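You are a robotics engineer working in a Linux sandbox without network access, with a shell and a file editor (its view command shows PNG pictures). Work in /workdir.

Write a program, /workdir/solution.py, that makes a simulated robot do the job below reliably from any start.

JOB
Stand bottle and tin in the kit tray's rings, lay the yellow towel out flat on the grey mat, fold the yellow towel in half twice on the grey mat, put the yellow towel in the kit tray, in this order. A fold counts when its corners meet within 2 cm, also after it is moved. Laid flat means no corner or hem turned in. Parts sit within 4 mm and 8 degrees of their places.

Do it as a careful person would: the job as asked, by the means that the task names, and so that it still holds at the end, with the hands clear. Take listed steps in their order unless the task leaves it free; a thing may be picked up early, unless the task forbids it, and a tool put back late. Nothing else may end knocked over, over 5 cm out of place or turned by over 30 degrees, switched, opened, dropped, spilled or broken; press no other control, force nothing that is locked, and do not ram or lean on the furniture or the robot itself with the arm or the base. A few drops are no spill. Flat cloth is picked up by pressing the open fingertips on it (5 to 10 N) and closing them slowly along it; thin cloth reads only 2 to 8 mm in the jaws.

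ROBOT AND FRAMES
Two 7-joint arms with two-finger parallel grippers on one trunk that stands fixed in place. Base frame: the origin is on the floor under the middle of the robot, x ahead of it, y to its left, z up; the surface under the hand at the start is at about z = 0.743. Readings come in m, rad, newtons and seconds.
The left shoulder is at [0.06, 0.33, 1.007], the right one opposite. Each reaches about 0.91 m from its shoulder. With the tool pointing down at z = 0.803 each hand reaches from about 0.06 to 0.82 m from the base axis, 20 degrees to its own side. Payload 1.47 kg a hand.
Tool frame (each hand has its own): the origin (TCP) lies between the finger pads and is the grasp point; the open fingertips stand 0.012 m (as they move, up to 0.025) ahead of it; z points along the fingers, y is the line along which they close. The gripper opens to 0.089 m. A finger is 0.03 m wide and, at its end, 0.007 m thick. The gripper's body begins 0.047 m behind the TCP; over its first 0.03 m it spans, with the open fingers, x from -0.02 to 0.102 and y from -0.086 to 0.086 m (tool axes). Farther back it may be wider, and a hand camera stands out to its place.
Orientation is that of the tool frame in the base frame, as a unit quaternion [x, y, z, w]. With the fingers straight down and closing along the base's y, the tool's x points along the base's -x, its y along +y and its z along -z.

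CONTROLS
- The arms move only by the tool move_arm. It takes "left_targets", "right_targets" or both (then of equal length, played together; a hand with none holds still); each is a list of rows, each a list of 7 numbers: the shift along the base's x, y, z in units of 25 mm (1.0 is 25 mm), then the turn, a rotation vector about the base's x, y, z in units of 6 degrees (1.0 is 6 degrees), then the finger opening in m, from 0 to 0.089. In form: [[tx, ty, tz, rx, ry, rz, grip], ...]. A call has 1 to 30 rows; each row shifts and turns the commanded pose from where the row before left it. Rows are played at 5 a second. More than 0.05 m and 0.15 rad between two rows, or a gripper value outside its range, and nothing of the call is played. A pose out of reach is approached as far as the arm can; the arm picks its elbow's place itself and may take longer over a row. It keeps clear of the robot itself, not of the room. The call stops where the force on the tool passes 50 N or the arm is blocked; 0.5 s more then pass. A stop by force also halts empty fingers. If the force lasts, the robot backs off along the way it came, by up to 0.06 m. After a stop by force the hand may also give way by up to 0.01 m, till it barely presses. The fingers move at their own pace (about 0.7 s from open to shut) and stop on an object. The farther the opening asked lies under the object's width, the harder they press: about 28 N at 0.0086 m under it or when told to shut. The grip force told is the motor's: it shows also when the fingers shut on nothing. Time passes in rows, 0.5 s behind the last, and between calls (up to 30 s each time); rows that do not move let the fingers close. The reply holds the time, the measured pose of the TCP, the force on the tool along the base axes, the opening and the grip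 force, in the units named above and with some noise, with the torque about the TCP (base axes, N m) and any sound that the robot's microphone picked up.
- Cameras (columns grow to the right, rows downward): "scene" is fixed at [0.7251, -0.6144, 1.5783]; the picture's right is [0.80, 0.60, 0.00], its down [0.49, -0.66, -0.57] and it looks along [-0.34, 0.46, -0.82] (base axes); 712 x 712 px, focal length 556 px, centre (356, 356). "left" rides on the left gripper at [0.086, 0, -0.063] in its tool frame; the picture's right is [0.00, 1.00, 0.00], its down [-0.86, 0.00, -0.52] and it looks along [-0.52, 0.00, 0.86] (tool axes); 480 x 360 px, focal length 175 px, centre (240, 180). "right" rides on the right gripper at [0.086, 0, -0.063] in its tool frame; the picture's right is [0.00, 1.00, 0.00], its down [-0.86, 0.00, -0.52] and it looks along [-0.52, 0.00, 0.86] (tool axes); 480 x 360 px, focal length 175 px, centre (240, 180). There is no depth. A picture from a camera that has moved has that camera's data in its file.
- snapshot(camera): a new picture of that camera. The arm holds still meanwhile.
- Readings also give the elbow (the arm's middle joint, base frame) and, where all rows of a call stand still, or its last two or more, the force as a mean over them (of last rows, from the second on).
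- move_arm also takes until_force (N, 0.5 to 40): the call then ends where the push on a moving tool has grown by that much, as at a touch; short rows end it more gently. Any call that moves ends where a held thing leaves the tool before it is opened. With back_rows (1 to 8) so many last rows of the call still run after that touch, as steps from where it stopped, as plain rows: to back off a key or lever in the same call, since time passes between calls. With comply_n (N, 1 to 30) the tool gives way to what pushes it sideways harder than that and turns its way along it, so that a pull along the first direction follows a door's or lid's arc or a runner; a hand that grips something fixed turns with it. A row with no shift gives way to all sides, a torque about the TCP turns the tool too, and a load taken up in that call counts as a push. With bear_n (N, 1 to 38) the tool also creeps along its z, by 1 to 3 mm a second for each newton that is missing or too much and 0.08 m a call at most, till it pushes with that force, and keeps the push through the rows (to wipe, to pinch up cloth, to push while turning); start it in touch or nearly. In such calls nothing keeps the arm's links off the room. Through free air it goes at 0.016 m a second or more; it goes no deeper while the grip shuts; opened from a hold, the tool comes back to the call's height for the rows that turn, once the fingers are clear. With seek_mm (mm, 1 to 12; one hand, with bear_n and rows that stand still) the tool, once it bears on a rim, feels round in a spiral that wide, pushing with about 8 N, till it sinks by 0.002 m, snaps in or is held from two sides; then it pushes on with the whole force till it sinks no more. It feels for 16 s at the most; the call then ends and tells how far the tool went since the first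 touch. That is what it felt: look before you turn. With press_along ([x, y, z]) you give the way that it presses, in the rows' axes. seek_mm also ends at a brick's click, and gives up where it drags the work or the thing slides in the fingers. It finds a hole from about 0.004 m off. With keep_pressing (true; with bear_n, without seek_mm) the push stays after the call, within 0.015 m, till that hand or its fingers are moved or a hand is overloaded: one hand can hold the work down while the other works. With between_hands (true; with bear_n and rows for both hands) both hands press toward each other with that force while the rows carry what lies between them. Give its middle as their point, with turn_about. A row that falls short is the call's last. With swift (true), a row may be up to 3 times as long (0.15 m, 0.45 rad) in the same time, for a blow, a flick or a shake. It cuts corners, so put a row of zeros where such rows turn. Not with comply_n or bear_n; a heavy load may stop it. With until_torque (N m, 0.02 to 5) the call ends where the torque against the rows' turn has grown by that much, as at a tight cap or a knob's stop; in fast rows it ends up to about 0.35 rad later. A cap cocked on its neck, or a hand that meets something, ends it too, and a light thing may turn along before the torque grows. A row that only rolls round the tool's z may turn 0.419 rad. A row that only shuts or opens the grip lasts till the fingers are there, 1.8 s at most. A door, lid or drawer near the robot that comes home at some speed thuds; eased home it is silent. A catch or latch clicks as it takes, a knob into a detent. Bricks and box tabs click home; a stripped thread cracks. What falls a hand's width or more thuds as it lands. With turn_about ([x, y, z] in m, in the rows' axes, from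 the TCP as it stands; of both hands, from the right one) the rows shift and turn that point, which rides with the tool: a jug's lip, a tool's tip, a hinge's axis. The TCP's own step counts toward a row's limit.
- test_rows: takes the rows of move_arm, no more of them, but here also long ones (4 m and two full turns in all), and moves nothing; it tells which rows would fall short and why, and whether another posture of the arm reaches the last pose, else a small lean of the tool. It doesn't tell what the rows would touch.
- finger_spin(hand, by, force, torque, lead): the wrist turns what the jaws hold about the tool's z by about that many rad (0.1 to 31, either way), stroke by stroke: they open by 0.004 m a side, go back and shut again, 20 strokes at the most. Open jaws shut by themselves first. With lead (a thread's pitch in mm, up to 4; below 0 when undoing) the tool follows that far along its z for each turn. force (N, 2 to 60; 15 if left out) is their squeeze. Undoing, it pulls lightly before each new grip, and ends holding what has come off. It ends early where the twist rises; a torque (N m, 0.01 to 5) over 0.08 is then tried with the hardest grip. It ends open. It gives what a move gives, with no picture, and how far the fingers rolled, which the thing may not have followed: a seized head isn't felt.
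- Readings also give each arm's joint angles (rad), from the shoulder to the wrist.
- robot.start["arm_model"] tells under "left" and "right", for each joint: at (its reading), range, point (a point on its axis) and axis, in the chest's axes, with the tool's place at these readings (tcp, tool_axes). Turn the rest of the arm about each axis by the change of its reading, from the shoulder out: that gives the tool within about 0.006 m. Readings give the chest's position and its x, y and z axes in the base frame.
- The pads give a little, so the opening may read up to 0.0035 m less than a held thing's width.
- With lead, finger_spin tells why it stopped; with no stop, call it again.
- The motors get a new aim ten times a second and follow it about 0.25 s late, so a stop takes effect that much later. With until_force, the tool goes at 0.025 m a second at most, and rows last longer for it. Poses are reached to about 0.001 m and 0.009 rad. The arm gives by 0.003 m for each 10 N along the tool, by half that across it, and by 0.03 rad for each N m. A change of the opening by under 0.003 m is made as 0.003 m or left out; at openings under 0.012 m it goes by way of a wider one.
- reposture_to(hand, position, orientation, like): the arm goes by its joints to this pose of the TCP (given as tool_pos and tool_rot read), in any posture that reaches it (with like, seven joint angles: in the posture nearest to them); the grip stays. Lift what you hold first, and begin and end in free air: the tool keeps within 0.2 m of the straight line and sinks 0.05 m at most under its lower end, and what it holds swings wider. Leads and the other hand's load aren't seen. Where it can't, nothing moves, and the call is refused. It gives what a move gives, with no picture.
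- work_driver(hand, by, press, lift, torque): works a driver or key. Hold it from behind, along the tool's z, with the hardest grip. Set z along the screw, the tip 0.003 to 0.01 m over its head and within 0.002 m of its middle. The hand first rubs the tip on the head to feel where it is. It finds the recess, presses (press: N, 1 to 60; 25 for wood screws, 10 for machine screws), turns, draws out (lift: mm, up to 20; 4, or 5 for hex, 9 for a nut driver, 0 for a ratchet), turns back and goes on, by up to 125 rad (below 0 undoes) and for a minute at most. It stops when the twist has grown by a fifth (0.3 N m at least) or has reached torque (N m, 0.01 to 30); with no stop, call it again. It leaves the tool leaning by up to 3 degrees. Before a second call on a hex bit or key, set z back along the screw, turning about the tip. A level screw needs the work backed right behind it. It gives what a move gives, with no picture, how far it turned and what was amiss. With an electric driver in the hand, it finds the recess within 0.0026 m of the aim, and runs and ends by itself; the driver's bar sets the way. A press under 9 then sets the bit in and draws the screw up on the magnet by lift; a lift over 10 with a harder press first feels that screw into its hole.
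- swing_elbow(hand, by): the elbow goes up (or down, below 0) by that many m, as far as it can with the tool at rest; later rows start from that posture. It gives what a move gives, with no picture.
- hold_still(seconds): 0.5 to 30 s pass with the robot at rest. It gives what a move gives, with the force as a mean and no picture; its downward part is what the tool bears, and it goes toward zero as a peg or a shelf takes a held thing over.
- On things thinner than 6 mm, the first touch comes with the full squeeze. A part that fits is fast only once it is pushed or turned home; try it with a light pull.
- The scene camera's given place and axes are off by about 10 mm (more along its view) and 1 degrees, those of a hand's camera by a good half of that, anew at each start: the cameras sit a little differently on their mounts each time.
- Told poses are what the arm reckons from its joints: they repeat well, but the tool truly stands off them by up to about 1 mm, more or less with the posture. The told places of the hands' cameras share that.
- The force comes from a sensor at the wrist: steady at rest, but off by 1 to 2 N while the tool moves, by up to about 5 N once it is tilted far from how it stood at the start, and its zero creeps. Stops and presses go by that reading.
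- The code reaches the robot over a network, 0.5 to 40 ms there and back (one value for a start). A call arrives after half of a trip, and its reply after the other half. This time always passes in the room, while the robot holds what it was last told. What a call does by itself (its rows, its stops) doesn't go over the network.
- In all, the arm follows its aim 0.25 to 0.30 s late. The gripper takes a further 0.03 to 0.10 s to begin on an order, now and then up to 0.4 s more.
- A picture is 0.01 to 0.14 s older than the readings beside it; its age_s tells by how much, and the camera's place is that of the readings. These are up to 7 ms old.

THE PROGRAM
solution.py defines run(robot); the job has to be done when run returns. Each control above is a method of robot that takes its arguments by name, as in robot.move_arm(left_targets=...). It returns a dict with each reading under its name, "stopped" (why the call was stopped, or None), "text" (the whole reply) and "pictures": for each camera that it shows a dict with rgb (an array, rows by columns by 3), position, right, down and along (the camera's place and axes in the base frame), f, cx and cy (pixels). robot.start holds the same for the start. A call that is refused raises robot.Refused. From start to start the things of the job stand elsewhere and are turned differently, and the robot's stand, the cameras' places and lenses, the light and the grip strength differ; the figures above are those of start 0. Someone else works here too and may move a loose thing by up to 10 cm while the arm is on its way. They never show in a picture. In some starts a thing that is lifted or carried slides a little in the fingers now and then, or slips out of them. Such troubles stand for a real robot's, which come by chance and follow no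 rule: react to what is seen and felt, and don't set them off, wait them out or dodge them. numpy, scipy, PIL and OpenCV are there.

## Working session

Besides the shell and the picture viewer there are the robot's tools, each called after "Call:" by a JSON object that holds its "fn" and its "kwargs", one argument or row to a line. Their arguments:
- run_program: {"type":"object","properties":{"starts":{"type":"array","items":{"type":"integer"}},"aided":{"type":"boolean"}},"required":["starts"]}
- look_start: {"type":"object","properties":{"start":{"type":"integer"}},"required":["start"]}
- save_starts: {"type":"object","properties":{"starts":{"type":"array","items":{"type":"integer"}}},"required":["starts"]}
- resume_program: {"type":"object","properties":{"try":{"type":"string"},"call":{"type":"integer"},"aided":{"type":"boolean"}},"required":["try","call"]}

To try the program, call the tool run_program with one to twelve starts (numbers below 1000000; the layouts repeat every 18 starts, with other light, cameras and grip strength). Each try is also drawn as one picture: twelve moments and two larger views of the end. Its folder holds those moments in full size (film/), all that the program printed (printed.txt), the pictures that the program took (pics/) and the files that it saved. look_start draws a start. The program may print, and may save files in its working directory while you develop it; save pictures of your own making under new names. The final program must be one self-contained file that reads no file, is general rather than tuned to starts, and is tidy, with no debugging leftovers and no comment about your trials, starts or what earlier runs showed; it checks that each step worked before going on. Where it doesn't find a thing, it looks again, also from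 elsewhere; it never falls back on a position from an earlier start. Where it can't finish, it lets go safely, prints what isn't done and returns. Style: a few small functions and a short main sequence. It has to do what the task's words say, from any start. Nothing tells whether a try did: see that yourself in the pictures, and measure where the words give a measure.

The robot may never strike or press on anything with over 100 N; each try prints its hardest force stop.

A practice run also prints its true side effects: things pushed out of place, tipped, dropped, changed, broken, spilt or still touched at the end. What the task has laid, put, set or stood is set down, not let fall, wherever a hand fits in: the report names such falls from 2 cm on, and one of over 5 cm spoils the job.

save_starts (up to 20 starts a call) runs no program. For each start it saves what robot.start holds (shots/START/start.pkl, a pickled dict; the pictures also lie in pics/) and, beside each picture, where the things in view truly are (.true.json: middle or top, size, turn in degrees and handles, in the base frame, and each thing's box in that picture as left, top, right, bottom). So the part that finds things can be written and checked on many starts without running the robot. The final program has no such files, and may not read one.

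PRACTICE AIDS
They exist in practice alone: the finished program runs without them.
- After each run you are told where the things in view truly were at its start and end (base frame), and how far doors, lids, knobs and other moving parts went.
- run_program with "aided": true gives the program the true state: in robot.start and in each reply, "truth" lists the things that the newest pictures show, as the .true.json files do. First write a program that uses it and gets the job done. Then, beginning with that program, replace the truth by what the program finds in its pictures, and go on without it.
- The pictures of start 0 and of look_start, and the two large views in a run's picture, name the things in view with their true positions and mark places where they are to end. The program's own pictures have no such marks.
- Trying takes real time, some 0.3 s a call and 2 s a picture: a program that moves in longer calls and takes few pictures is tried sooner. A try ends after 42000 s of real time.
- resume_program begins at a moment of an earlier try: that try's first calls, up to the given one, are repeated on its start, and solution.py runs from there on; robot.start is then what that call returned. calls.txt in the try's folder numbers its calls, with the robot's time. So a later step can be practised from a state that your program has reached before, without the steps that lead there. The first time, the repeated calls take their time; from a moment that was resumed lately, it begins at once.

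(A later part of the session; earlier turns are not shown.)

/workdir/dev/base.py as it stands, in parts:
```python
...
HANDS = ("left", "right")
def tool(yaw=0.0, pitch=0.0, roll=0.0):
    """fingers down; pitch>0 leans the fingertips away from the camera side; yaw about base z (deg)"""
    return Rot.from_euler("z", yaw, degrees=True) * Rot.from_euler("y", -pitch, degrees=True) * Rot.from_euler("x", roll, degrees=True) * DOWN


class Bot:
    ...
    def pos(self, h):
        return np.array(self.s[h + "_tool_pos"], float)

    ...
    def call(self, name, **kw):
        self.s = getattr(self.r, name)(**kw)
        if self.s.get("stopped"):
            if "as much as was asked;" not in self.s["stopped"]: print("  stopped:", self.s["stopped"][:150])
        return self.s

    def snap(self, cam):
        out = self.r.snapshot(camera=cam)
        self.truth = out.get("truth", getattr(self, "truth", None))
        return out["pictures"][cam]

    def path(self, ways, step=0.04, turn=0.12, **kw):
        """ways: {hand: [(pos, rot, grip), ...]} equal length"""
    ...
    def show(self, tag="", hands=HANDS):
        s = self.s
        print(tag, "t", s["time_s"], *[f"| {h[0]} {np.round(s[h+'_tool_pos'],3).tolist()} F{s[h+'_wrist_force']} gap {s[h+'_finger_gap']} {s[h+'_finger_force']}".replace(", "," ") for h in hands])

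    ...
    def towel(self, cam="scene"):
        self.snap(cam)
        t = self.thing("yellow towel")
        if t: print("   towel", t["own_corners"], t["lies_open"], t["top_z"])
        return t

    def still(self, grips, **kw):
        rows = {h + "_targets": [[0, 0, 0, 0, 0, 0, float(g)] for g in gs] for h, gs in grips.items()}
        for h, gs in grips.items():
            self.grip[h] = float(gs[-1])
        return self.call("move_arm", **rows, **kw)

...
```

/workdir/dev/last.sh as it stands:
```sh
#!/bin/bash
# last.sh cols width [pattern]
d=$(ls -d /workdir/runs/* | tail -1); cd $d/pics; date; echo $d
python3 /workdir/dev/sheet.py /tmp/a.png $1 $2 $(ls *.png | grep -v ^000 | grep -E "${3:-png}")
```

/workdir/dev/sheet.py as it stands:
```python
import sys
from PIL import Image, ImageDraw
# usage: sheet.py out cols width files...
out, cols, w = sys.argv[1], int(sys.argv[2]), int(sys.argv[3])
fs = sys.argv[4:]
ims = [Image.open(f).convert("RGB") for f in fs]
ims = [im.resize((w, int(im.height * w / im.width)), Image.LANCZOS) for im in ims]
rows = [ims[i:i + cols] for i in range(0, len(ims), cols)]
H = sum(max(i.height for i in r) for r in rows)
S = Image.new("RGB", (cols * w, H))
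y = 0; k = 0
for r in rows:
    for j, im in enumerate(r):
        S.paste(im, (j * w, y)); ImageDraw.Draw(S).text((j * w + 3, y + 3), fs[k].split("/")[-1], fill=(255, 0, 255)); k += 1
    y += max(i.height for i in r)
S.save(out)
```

Call:
{"fn": "run_program", "kwargs": {
  "starts": [0],
  "aided": true
}}

```text
start 0: the program ran to its end; ended at 40 s after 22 calls; force stops 0; side effects: polishing towel is still touched; picture: runs/006_start0/film.png
truly, at the start (base frame, m): polish bottle middle [0.681, 0.111, 0.801], turned -45.0 degrees; wax tin middle [0.585, 0.234, 0.76], turned -76.0 degrees; yellow towel middle [0.304, 0.205, 0.758], its own corners [[0.215, 0.309, 0.759], [0.288, 0.253, 0.741], [0.276, 0.049, 0.744], [0.428, 0.167, 0.741]], 32% lying open; grey mat top [0.395, -0.095, 0.743], turned -90.0 degrees; kit tray top [0.348, -0.413, 0.744], turned -90.0 degrees; kit tray middle [0.381, -0.413, 0.757], turned -90.0 degrees
truly, at the end (base frame, m): polish bottle middle [0.681, 0.111, 0.801], turned -45.0 degrees; wax tin middle [0.585, 0.234, 0.76], turned -76.0 degrees; yellow towel middle [0.369, -0.091, 0.947], its own corners [[0.366, 0.056, 0.807], [0.369, -0.228, 0.813], [0.416, -0.219, 1.055], [0.411, 0.027, 1.054]], 20% lying open; grey mat top [0.395, -0.095, 0.743], turned -90.0 degrees; kit tray top [0.348, -0.413, 0.744], turned -90.0 degrees; kit tray middle [0.381, -0.413, 0.757], turned -90.0 degrees
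shut t 14.8 | l [0.411 0.169 0.766] F[-1.4 0.1 6.7] gap 0.0036 3.9
shut t 33.0 | r [0.283 0.07 0.769] F[2.2 0.3 7.0] gap 0.0032 3.5
up t 37.4 | l [0.4 0.01 1.08] F[0.1 0.0 -0.2] gap 0.0032 2.5 | r [0.398 -0.202 1.077] F[-0.2 0.2 0.4] gap 0.0024 27.5
   towel [[0.388, 0.058, 0.813], [0.38, -0.221, 0.811], [0.415, -0.203, 1.052], [0.413, 0.01, 1.055]] 0.24 1.069
0.23 t 38.1 | l [0.4 0.02 1.08] F[-0.2 -0.3 0.0] gap 0.0032 3.0 | r [0.4 -0.21 1.079] F[0.0 0.1 -0.1] gap 0.0024 27.6
0.24 t 38.9 | l [0.4 0.025 1.081] F[0.0 -0.6 -0.3] gap 0.0032 3.1 | r [0.401 -0.215 1.08] F[-0.2 -0.2 -0.1] gap 0.0024 28.1
0.25 t 39.6 | l [0.399 0.027 1.08] F[0.0 -5.8 -0.1] gap 0.0036 4.9 | r [0.399 -0.218 1.08] F[0.1 5.7 0.2] gap 0.0024 27.6
   towel [[0.365, 0.056, 0.807], [0.37, -0.228, 0.813], [0.416, -0.219, 1.055], [0.411, 0.027, 1.054]] 0.2 1.069
```

```bash
cd /workdir; dev/last.sh 4 400; tail -3 $(ls -d runs/* | tail -1)/calls.txt
```

```text
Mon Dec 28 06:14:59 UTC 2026
/workdir/runs/006_start0
20 39.6 s snapshot
21 39.6 s snapshot
22 39.6 s snapshot
```

View /tmp/a.png

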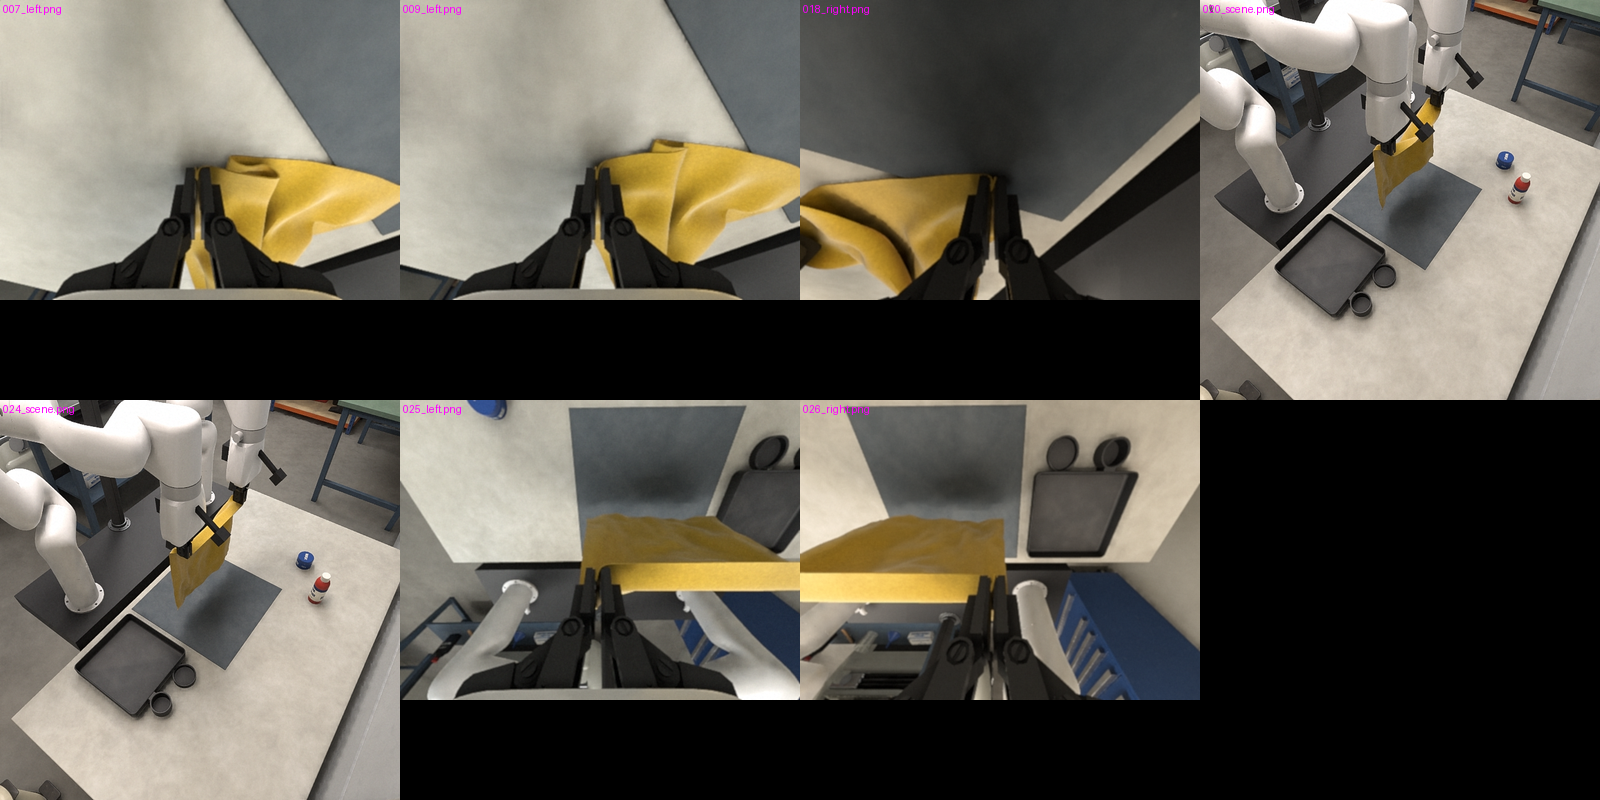

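```bash
cd /workdir && cat > dev/e3.py <<'EOF'
def run(robot):
    robot.start = robot.hold_still(seconds=0.5)
    b = Bot(robot)
    w=0.24
    def both(pts, **kw):
        b.path({"left":[([x,-0.095+w/2,z],tool(180),None) for x,z in pts],"right":[([x,-0.095-w/2,z],tool(-180),None) for x,z in pts]},**kw)
    both([(0.25,1.05)],step=0.02)
    b.towel()
    both([(0.27,1.01),(0.36,0.92),(0.46,0.82),(0.50,0.785),(0.525,0.772)],step=0.02)
    b.show("down")
    b.towel(); b.snap("left")
    b.still({"left":[0.015,0.03,0.04],"right":[0.015,0.03,0.04]})
    b.towel(); b.snap("left")
    both([(0.525,0.85)])
    b.path({"left":[([0.48,0.1,1.0],tool(180),0.089)],"right":[([0.46,-0.12,1.0],tool(-180,-20),0.089)]})
    b.towel(); b.snap("right")
EOF
cat dev/base.py dev/e3.py > solution.py
```

```text
(no output)
```

Call:
{"fn": "resume_program", "kwargs": {
  "try": "006_start0",
  "call": 22,
  "aided": true
}}

```text
start 0: the program ran to its end; ended at 52 s after 13 calls; force stops 0; side effects: none; picture: runs/007_start0/film.png
truly, at the start (base frame, m): polish bottle middle [0.681, 0.111, 0.801], turned -45.0 degrees; wax tin middle [0.585, 0.234, 0.76], turned -76.0 degrees; yellow towel middle [0.304, 0.205, 0.758], its own corners [[0.215, 0.309, 0.759], [0.288, 0.253, 0.741], [0.276, 0.049, 0.744], [0.428, 0.167, 0.741]], 32% lying open; grey mat top [0.395, -0.095, 0.743], turned -90.0 degrees; kit tray top [0.348, -0.413, 0.744], turned -90.0 degrees; kit tray middle [0.381, -0.413, 0.757], turned -90.0 degrees
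truly, at the end (base frame, m): polish bottle middle [0.681, 0.111, 0.801], turned -45.0 degrees; wax tin middle [0.585, 0.234, 0.76], turned -76.0 degrees; yellow towel middle [0.393, -0.092, 0.744], its own corners [[0.245, 0.06, 0.744], [0.25, -0.234, 0.744], [0.54, -0.229, 0.744], [0.538, 0.033, 0.744]], 96% lying open; grey mat top [0.395, -0.095, 0.743], turned -90.0 degrees; kit tray top [0.348, -0.413, 0.744], turned -90.0 degrees; kit tray middle [0.381, -0.413, 0.757], turned -90.0 degrees
   towel [[0.198, 0.059, 0.779], [0.205, -0.226, 0.782], [0.268, -0.217, 1.025], [0.264, 0.028, 1.024]] 0.23 1.039
down t 48.0 | l [0.526 0.025 0.772] F[0.3 -0.9 0.2] gap 0.0032 2.9 | r [0.526 -0.215 0.771] F[-0.3 0.7 0.6] gap 0.0024 27.8
   towel [[0.245, 0.06, 0.744], [0.25, -0.234, 0.744], [0.543, -0.217, 0.747], [0.539, 0.025, 0.747]] 0.95 0.761
   towel [[0.245, 0.06, 0.744], [0.25, -0.234, 0.744], [0.54, -0.229, 0.744], [0.538, 0.033, 0.744]] 0.96 0.759
   towel [[0.245, 0.06, 0.744], [0.25, -0.234, 0.744], [0.54, -0.229, 0.744], [0.538, 0.033, 0.744]] 0.96 0.759
```

```bash
cd /workdir; dev/last.sh 4 400; tail -3 $(ls -d runs/* | tail -1)/calls.txt
```

```text
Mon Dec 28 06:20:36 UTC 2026
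/workdir/runs/007_start0
33 52.4 s move_arm
34 52.4 s snapshot
35 52.4 s snapshot
```

View /tmp/a.png

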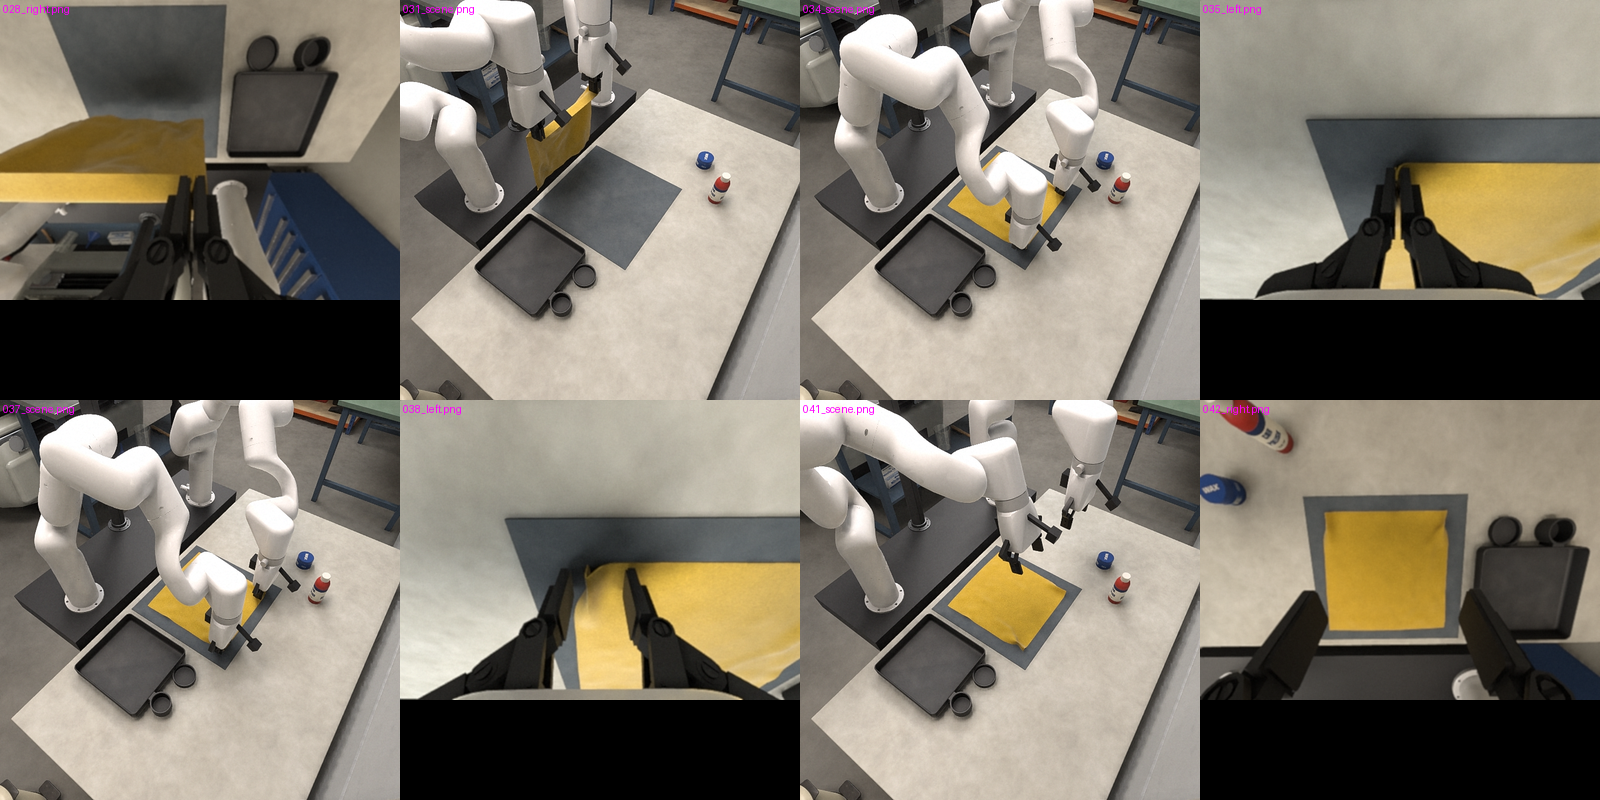

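```bash
cd /workdir && cat > dev/e3.py <<'EOF'
def pinch2(b, spec, g=0.04, n=7, z=0.743):
    b.path({h:[([p[0],p[1],z+0.05],r,g)] for h,(p,r) in spec.items()})
    b.path({h:[([p[0],p[1],z+0.029],r,g)] for h,(p,r) in spec.items()})
    b.still({h:[g]*3+list(np.arange(g-0.009,0.011,-0.009))+[0] for h in spec}, bear_n=n)
    b.show("shut",spec)

def run(robot):
    robot.start = robot.hold_still(seconds=0.5)
    b = Bot(robot)
    w=0.24
    def both(pts, **kw):
        b.path({"left":[([x,-0.095+w/2,z],tool(180),None) for x,z in pts],"right":[([x,-0.095-w/2,z],tool(-180),None) for x,z in pts]},**kw)
    both([(0.25,1.05)],step=0.03)
    b.path({"left":[([x,-0.095+w/2,z],tool(180),None) for x,z in [(0.27,1.01),(0.36,0.92),(0.46,0.82),(0.50,0.795),(0.525,0.783)]],
            "right":[([x,-0.095-w/2,z],tool(-180),None) for x,z in [(0.27,1.01),(0.36,0.92),(0.46,0.82),(0.50,0.795),(0.525,0.795)]]},step=0.03)
    b.still({"left":[0.06],"right":[0.06]})
    both([(0.525,0.85)])
    t=b.towel(); b.snap("right")
    c=np.array(t["own_corners"])
    b.path({"left":[([0.525,0.04,0.85],tool(180),0.04)],"right":[([0.525,-0.23,0.85],tool(-270),0.04)]},turn=0.14)
    pl=c[3,:2]+[-0.0,-0.006]; pr=c[2,:2]+[-0.006,0.013]
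    pinch2(b,{"left":(pl,tool(180)),"right":(pr,tool(-270))})
    b.snap("left"); b.snap("right")
    gl=c[0,:2]+[0.01,-0.012]; gr=c[1,:2]+[0.01,0.013]
    ways={}
    for h,p,q,r in (("left",pl,gl,tool(180)),("right",pr,gr,tool(-270))):
        ways[h]=[([*(p+(q-p)*u),0.768+dz],r,None) for u,dz in ((0.03,0.03),(0.15,0.075),(0.35,0.105),(0.55,0.11),(0.75,0.085),(0.92,0.04),(1,0.012))]
    b.path(ways,step=0.03)
    b.show("over")
    b.towel(); b.snap("left"); b.snap("right")
    b.still({"left":[0.06],"right":[0.06]})
    b.path({"left":[([*gl,0.86],None,None),([0.4,0.15,1.0],None,0.089)],"right":[([*gr,0.86],None,None),([0.35,-0.18,0.95],tool(-270,-10),0.089)]})
    b.towel(); b.snap("right")
EOF
cat dev/base.py dev/e3.py > solution.py
```

```text
(no output)
```

Call:
{"fn": "resume_program", "kwargs": {
  "try": "006_start0",
  "call": 22,
  "aided": true
}}

```text
start 0: the program ran to its end; ended at 66 s after 21 calls; force stops 0; side effects: none; picture: runs/008_start0/film.png
truly, at the start (base frame, m): polish bottle middle [0.681, 0.111, 0.801], turned -45.0 degrees; wax tin middle [0.585, 0.234, 0.76], turned -76.0 degrees; yellow towel middle [0.304, 0.205, 0.758], its own corners [[0.215, 0.309, 0.759], [0.288, 0.253, 0.741], [0.276, 0.049, 0.744], [0.428, 0.167, 0.741]], 32% lying open; grey mat top [0.395, -0.095, 0.743], turned -90.0 degrees; kit tray top [0.348, -0.413, 0.744], turned -90.0 degrees; kit tray middle [0.381, -0.413, 0.757], turned -90.0 degrees
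truly, at the end (base frame, m): polish bottle middle [0.681, 0.111, 0.801], turned -45.0 degrees; wax tin middle [0.585, 0.234, 0.76], turned -76.0 degrees; yellow towel middle [0.396, -0.086, 0.745], its own corners [[0.246, 0.057, 0.744], [0.257, -0.236, 0.744], [0.553, -0.216, 0.744], [0.527, 0.055, 0.744]], 96% lying open; grey mat top [0.395, -0.095, 0.743], turned -90.0 degrees; kit tray top [0.348, -0.413, 0.744], turned -90.0 degrees; kit tray middle [0.381, -0.413, 0.757], turned -90.0 degrees
   towel [[0.247, 0.058, 0.744], [0.251, -0.235, 0.744], [0.541, -0.239, 0.744], [0.542, 0.042, 0.744]] 0.98 0.755
shut t 60.5 | l [0.543 0.03 0.769] F[-0.9 -4.9 7.7] gap 0.0024 28.3 | r [0.536 -0.225 0.77] F[-1.1 0.2 6.8] gap 0.0071 9.3
  stopped: stopped in row 3 (right hand): the held thing left the tool; the commanded pose is now the measured one
over t 61.7 | l [0.519 0.042 0.81] F[0.1 -0.3 0.1] gap 0.0024 27.9 | r [0.513 -0.227 0.812] F[0.0 0.0 0.1] gap 0.0 22.5
   towel [[0.246, 0.057, 0.744], [0.257, -0.236, 0.744], [0.553, -0.216, 0.744], [0.518, 0.043, 0.785]] 0.95 0.797
   towel [[0.246, 0.057, 0.744], [0.257, -0.236, 0.744], [0.553, -0.216, 0.744], [0.527, 0.055, 0.744]] 0.96 0.761
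```

```bash
cd /workdir; dev/last.sh 5 380; tail -1 $(ls -d runs/* | tail -1)/calls.txt
```

```text
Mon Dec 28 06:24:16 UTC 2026
/workdir/runs/008_start0
43 66.1 s snapshot
```

View /tmp/a.png

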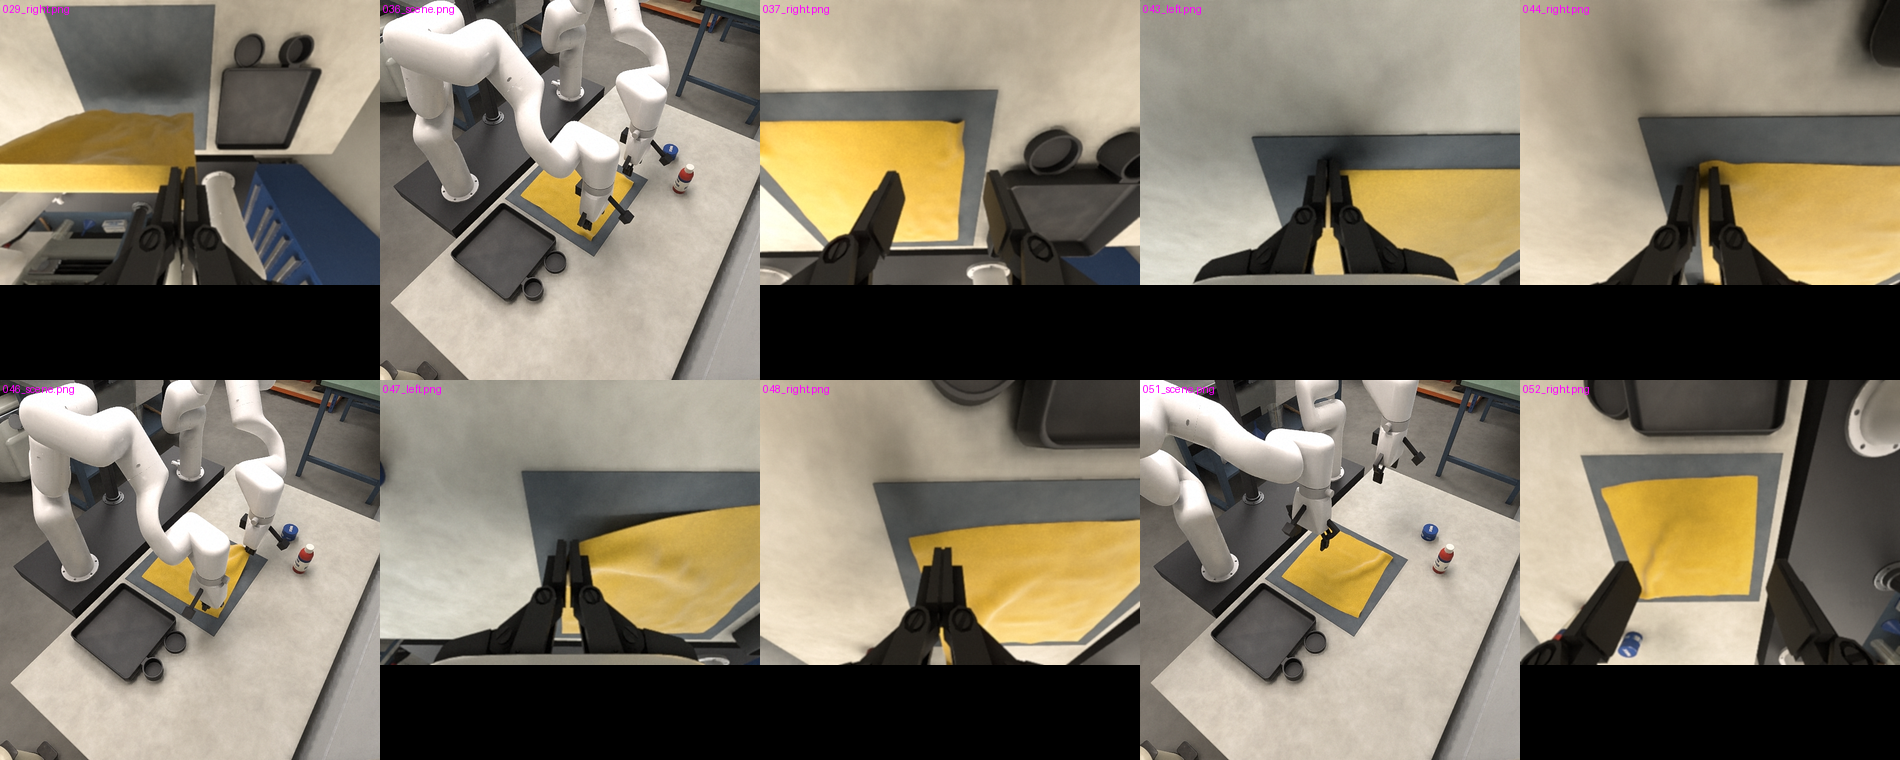

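```bash
cd /workdir && cat > dev/e3.py <<'EOF'
def run(robot):
    robot.start = robot.hold_still(seconds=0.5)
    b = Bot(robot)
    def both(pts, **kw):
        b.path({"left":[([x,-0.095+w/2,z],tool(180),g) for x,z,w,g in pts],"right":[([x,-0.095-w/2,z],tool(-180),g) for x,z,w,g in pts]},**kw)
    both([(0.25,1.05,0.24,0)],step=0.03)
    both([(x,z,0.24,0) for x,z in [(0.27,1.01),(0.36,0.92),(0.46,0.82),(0.50,0.785),(0.525,0.772)]],step=0.03)
    both([(0.525,0.772,0.25,0.015),(0.525,0.772,0.265,0.025),(0.525,0.772,0.33,0.025)],step=0.012)
    both([(0.525,0.86,0.33,0.025)])
    t=b.towel(); b.snap("right"); b.snap("left")
    b.path({"left":[([0.525,0.04,0.85],tool(270),0.04)],"right":[([0.525,-0.23,0.85],tool(-270),0.04)]},turn=0.14)
    b.snap("right")
EOF
cat dev/base.py dev/e3.py > solution.py
```

```text
(no output)
```

Call:
{"fn": "resume_program", "kwargs": {
  "try": "006_start0",
  "call": 22,
  "aided": true
}}

```text
start 0: the program ran to its end; ended at 53 s after 10 calls; force stops 0; side effects: none; picture: runs/009_start0/film.png
truly, at the start (base frame, m): polish bottle middle [0.681, 0.111, 0.801], turned -45.0 degrees; wax tin middle [0.585, 0.234, 0.76], turned -76.0 degrees; yellow towel middle [0.304, 0.205, 0.758], its own corners [[0.215, 0.309, 0.759], [0.288, 0.253, 0.741], [0.276, 0.049, 0.744], [0.428, 0.167, 0.741]], 32% lying open; grey mat top [0.395, -0.095, 0.743], turned -90.0 degrees; kit tray top [0.348, -0.413, 0.744], turned -90.0 degrees; kit tray middle [0.381, -0.413, 0.757], turned -90.0 degrees
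truly, at the end (base frame, m): polish bottle middle [0.681, 0.111, 0.801], turned -45.0 degrees; wax tin middle [0.585, 0.234, 0.76], turned -76.0 degrees; yellow towel middle [0.395, -0.094, 0.744], its own corners [[0.251, 0.061, 0.744], [0.249, -0.233, 0.744], [0.538, -0.228, 0.744], [0.53, 0.032, 0.744]], 97% lying open; grey mat top [0.395, -0.095, 0.743], turned -90.0 degrees; kit tray top [0.348, -0.413, 0.744], turned -90.0 degrees; kit tray middle [0.381, -0.413, 0.757], turned -90.0 degrees
   towel [[0.251, 0.061, 0.744], [0.249, -0.233, 0.744], [0.538, -0.228, 0.744], [0.53, 0.032, 0.744]] 0.97 0.757
```

```bash
cd /workdir; dev/last.sh 5 300; tail -1 $(ls -d runs/* | tail -1)/calls.txt
```

```text
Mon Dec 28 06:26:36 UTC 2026
/workdir/runs/009_start0
32 53.3 s snapshot
```

View /tmp/a.png

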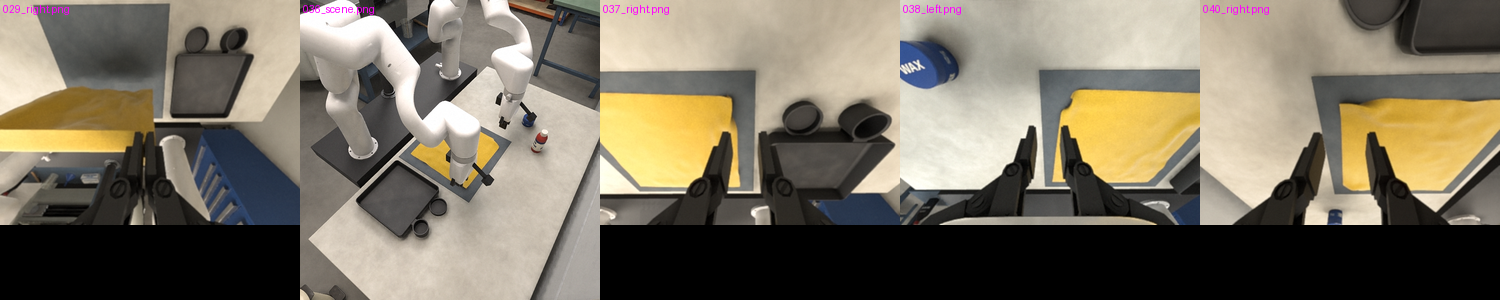

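```bash
cd /workdir; python3 - <<'EOF'
from PIL import Image
L=[("runs/009_start0/pics/038_left.png",(200,110,360,230)),("runs/009_start0/pics/040_right.png",(190,120,350,240)),("runs/008_start0/pics/043_left.png",(160,160,320,280)),("runs/008_start0/pics/044_right.png",(160,160,320,280)),("runs/008_start0/pics/047_left.png",(160,160,320,280)),("runs/007_start0/pics/038_left.png",(160,160,320,280))]
S=Image.new("RGB",(1440,720))
for i,(f,b) in enumerate(L):
    S.paste(Image.open(f).crop(b).resize((480,360),Image.BICUBIC),((i%3)*480,(i//3)*360))
S.save("/tmp/a.png")
EOF
```

```text
(no output)
```

View /tmp/a.png

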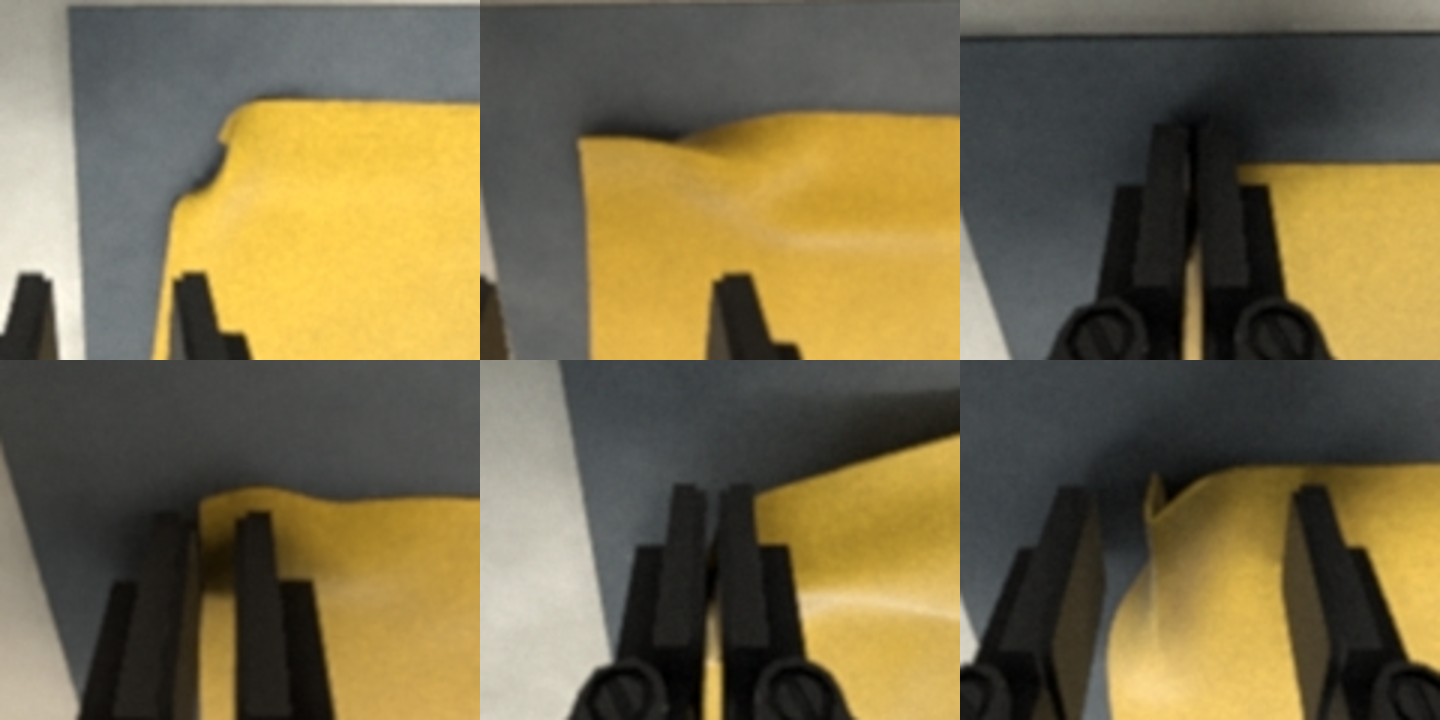

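```bash
cd /workdir && cat >> dev/base.py <<'EOF'

    def pinch2(self, spec, g=0.04, n=7, z=0.743, keep=None):
        """spec: hand -> (xy of jaws' middle, rot); keep: hand -> xy shift during closing"""
        self.path({h: [([p[0], p[1], z + 0.05], r, g), ([p[0], p[1], z + 0.029], r, g)] for h, (p, r) in spec.items()})
        gs = list(np.arange(g - 0.009, 0.011, -0.009)) + [0]
        rows = {}
        for h in spec:
            sh = np.zeros(2) if not keep else np.array(keep[h]) / g / 0.025
            rows[h + "_targets"] = [[0, 0, 0, 0, 0, 0, g]] * 3 + [[*map(float, sh * (a - c)), 0, 0, 0, 0, float(c)] for a, c in zip([g] + gs, gs)]
            self.grip[h] = 0.0
        self.call("move_arm", **rows, bear_n=n)
        self.show("shut", spec)
EOF
cat > dev/e3.py <<'EOF'
def run(robot):
    robot.start = robot.hold_still(seconds=0.5)
    b = Bot(robot)
    R={"left":tool(270),"right":tool(-270)}
    Y={"left":0.025,"right":-0.2}
    b.path({h:[([0.29,Y[h],0.80],R[h],0.0),([0.29,Y[h],0.772],R[h],0.0)] for h in HANDS})
    b.call("move_arm",**{h+"_targets":[[0]*7]*3+[[-0.25,0,0,0,0,0,0]]*4 for h in HANDS},bear_n=4)
    b.show("drag")
    b.path({h:[([0.265,Y[h],0.80],R[h],0.0),([0.33,Y[h],0.90],R[h],0.04)] for h in HANDS})
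    t=b.towel(); b.snap("right")
    c=np.array(t["own_corners"])
    pl=c[0,:2]+[0.012,-0.015]; pr=c[1,:2]+[0.012,0.015]
    b.pinch2({"left":(pl,R["left"]),"right":(pr,R["right"])})
    b.snap("left"); b.snap("right")
    gl=c[3,:2]+[-0.02,0]; gr=c[2,:2]+[-0.02,0]
    gl[1]=pl[1]; gr[1]=pr[1]
    ways={}
    for h,p,q in (("left",pl,gl),("right",pr,gr)):
        ways[h]=[([*(p+(q-p)*u),0.768+dz],R[h],None) for u,dz in ((0.03,0.03),(0.15,0.075),(0.35,0.105),(0.55,0.11),(0.75,0.085),(0.92,0.04),(1,0.012))]
    b.path(ways,step=0.03)
    b.show("over")
    b.towel(); b.snap("left"); b.snap("right")
    b.still({"left":[0.07],"right":[0.07]})
    b.path({"left":[([*gl,0.86],None,None),([0.4,0.15,1.0],None,0.089)],"right":[([*gr,0.86],None,None),([0.45,-0.14,0.92],tool(-270,-10),0.089)]})
    b.towel(); b.snap("right")
EOF
cat dev/base.py dev/e3.py > solution.py
```

```text
(no output)
```

Call:
{"fn": "resume_program", "kwargs": {
  "try": "009_start0",
  "call": 32,
  "aided": true
}}

```text
start 0: the program ran to its end; ended at 77 s after 18 calls; force stops 0; side effects: none; picture: runs/010_start0/film.png
truly, at the start (base frame, m): polish bottle middle [0.681, 0.111, 0.801], turned -45.0 degrees; wax tin middle [0.585, 0.234, 0.76], turned -76.0 degrees; yellow towel middle [0.304, 0.205, 0.758], its own corners [[0.215, 0.309, 0.759], [0.288, 0.253, 0.741], [0.276, 0.049, 0.744], [0.428, 0.167, 0.741]], 32% lying open; grey mat top [0.395, -0.095, 0.743], turned -90.0 degrees; kit tray top [0.348, -0.413, 0.744], turned -90.0 degrees; kit tray middle [0.381, -0.413, 0.757], turned -90.0 degrees
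truly, at the end (base frame, m): polish bottle middle [0.681, 0.111, 0.801], turned -45.0 degrees; wax tin middle [0.585, 0.234, 0.76], turned -76.0 degrees; yellow towel middle [0.45, -0.093, 0.746], its own corners [[0.518, 0.061, 0.759], [0.525, -0.233, 0.757], [0.507, -0.247, 0.744], [0.511, 0.045, 0.744]], 52% lying open; grey mat top [0.395, -0.095, 0.743], turned -90.0 degrees; kit tray top [0.348, -0.413, 0.744], turned -90.0 degrees; kit tray middle [0.381, -0.413, 0.757], turned -90.0 degrees
drag t 58.4 | l [0.268 0.024 0.769] F[2.8 -0.4 3.3] gap 0.0 22.8 | r [0.268 -0.199 0.768] F[3.0 0.3 4.3] gap 0.0 22.6
   towel [[0.232, 0.06, 0.744], [0.226, -0.23, 0.744], [0.522, -0.24, 0.744], [0.52, 0.038, 0.752]] 0.99 0.759
shut t 69.4 | l [0.247 0.043 0.769] F[3.7 0.3 6.6] gap 0.0024 27.9 | r [0.239 -0.215 0.769] F[1.8 1.5 2.6] gap 0.0024 27.2
over t 73.0 | l [0.498 0.047 0.777] F[0.4 -1.4 0.5] gap 0.0024 27.8 | r [0.502 -0.216 0.777] F[0.0 0.9 0.0] gap 0.0024 28.3
   towel [[0.496, 0.063, 0.751], [0.502, -0.233, 0.753], [0.507, -0.247, 0.744], [0.508, 0.043, 0.753]] 0.47 0.765
   towel [[0.518, 0.061, 0.759], [0.525, -0.233, 0.757], [0.507, -0.247, 0.744], [0.511, 0.045, 0.744]] 0.52 0.759
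```

```bash
cd /workdir; dev/last.sh 4 400; tail -1 $(ls -d runs/* | tail -1)/calls.txt
```

```text
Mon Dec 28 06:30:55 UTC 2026
/workdir/runs/010_start0
50 76.9 s snapshot
```

View /tmp/a.png

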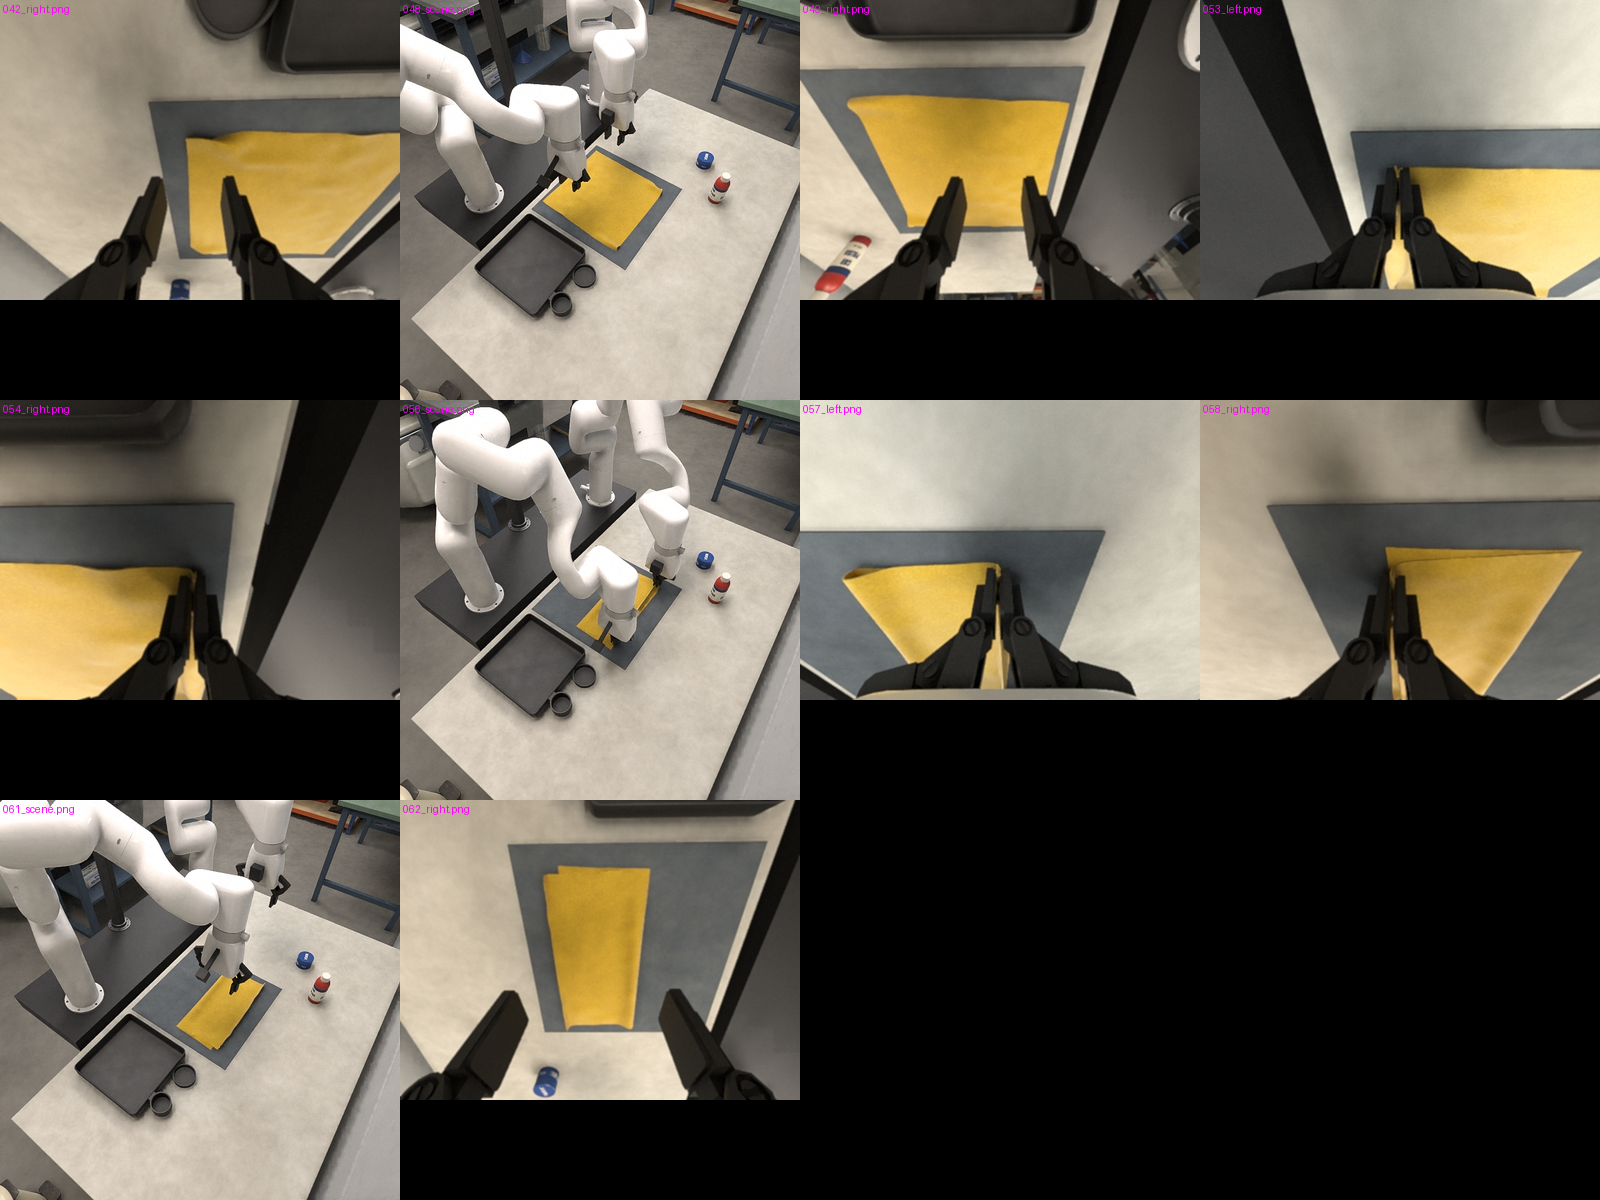

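```bash
cd /workdir && sed -n 33,42p runs/010_start0/calls.txt | tr '\n' ';' ; cat > dev/e3.py <<'EOF'
def arc(p,q,H,end=0.012):
    return [(p+(q-p)*u,0.768+dz) for u,dz in ((0.03,0.27*H),(0.15,0.68*H),(0.35,0.95*H),(0.55,H),(0.75,0.77*H),(0.92,0.36*H),(1,end))]
def run(robot):
    robot.start = robot.hold_still(seconds=0.5)
    b = Bot(robot)
    R={"left":tool(270),"right":tool(-270)}
    t=b.towel()
    c=np.array(t["own_corners"])
    pl=c[0,:2]+[0.012,-0.015]; pr=c[1,:2]+[0.012,0.015]
    b.pinch2({"left":(pl,R["left"]),"right":(pr,R["right"])},keep={"left":(0.02,0),"right":(0.02,0)})
    t=b.towel(); c=np.array(t["own_corners"])
    pl=b.pos("left")[:2]; pr=b.pos("right")[:2]
    mid=(c[2,:2]+c[3,:2])/2; w=np.linalg.norm(pl-pr)
    gl=mid+[-0.024,w/2+0.004]; gr=mid+[-0.024,-w/2+0.004]
    b.path({h:[([*p,z],R[h],None) for p,z in arc(p,q,0.11)] for h,p,q in (("left",pl,gl),("right",pr,gr))},step=0.035)
    b.show("over")
    b.still({"left":[0.07],"right":[0.07]})
    b.path({"left":[([*gl,0.84],None,0)],"right":[([*gr,0.84],None,0)]})
    b.towel()
    b.call("hold_still",seconds=2)
    b.towel()
    b.path({"left":[([*(gl+[0.012,0.005]),0.775],None,0)],"right":[([*(gr+[0.012,-0.005]),0.775],None,0)]})
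    b.still({"left":[0]*3,"right":[0]*3},bear_n=5)
    b.path({"left":[([*(gl+[0.012,0.005]),0.86],None,0),([0.4,0.25,1.0],None,0.089)],"right":[([*(gr+[0.012,-0.005]),0.86],None,0),([0.45,-0.14,0.92],tool(-270,-10),0.089)]})
    b.towel(); b.snap("right")
EOF
cat dev/base.py dev/e3.py > solution.py
```

```text
33 54.3 s hold_still;34 56.4 s move_arm;35 58.4 s move_arm;36 59.7 s move_arm;37 59.7 s snapshot;38 59.7 s snapshot;39 61.5 s move_arm;40 69.4 s move_arm;41 69.4 s snapshot;42 69.4 s snapshot;
```

Call:
{"fn": "resume_program", "kwargs": {
  "try": "010_start0",
  "call": 38,
  "aided": true
}}

```text
start 0: the program ran to its end; ended at 78 s after 16 calls; force stops 0; side effects: none; picture: runs/011_start0/film.png
truly, at the start (base frame, m): polish bottle middle [0.681, 0.111, 0.801], turned -45.0 degrees; wax tin middle [0.585, 0.234, 0.76], turned -76.0 degrees; yellow towel middle [0.304, 0.205, 0.758], its own corners [[0.215, 0.309, 0.759], [0.288, 0.253, 0.741], [0.276, 0.049, 0.744], [0.428, 0.167, 0.741]], 32% lying open; grey mat top [0.395, -0.095, 0.743], turned -90.0 degrees; kit tray top [0.348, -0.413, 0.744], turned -90.0 degrees; kit tray middle [0.381, -0.413, 0.757], turned -90.0 degrees
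truly, at the end (base frame, m): polish bottle middle [0.681, 0.111, 0.801], turned -45.0 degrees; wax tin middle [0.585, 0.234, 0.76], turned -76.0 degrees; yellow towel middle [0.454, -0.098, 0.745], its own corners [[0.483, 0.049, 0.75], [0.48, -0.244, 0.749], [0.524, -0.246, 0.744], [0.521, 0.041, 0.744]], 50% lying open; grey mat top [0.395, -0.095, 0.743], turned -90.0 degrees; kit tray top [0.348, -0.413, 0.744], turned -90.0 degrees; kit tray middle [0.381, -0.413, 0.757], turned -90.0 degrees
   towel [[0.232, 0.06, 0.744], [0.226, -0.23, 0.744], [0.522, -0.24, 0.744], [0.52, 0.038, 0.752]] 0.99 0.759
shut t 64.4 | l [0.264 0.045 0.77] F[1.4 -0.2 0.9] gap 0.0024 28.0 | r [0.258 -0.215 0.77] F[1.1 1.6 2.4] gap 0.0024 27.8
   towel [[0.263, 0.061, 0.744], [0.259, -0.23, 0.745], [0.522, -0.24, 0.744], [0.52, 0.039, 0.752]] 0.93 0.759
over t 67.3 | l [0.497 0.032 0.776] F[-0.1 -0.9 0.3] gap 0.0024 28.1 | r [0.497 -0.228 0.776] F[-0.1 0.0 0.2] gap 0.0024 27.8
   towel [[0.485, 0.049, 0.753], [0.48, -0.244, 0.75], [0.525, -0.243, 0.744], [0.524, 0.04, 0.746]] 0.5 0.764
   towel [[0.485, 0.049, 0.753], [0.48, -0.244, 0.75], [0.525, -0.243, 0.744], [0.524, 0.04, 0.746]] 0.5 0.764
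   towel [[0.483, 0.049, 0.75], [0.48, -0.244, 0.749], [0.524, -0.246, 0.744], [0.521, 0.041, 0.744]] 0.5 0.761
```

```bash
cd /workdir; dev/last.sh 4 400 right; tail -1 $(ls -d runs/* | tail -1)/calls.txt
```

```text
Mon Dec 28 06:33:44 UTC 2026
/workdir/runs/011_start0
54 77.7 s snapshot
```

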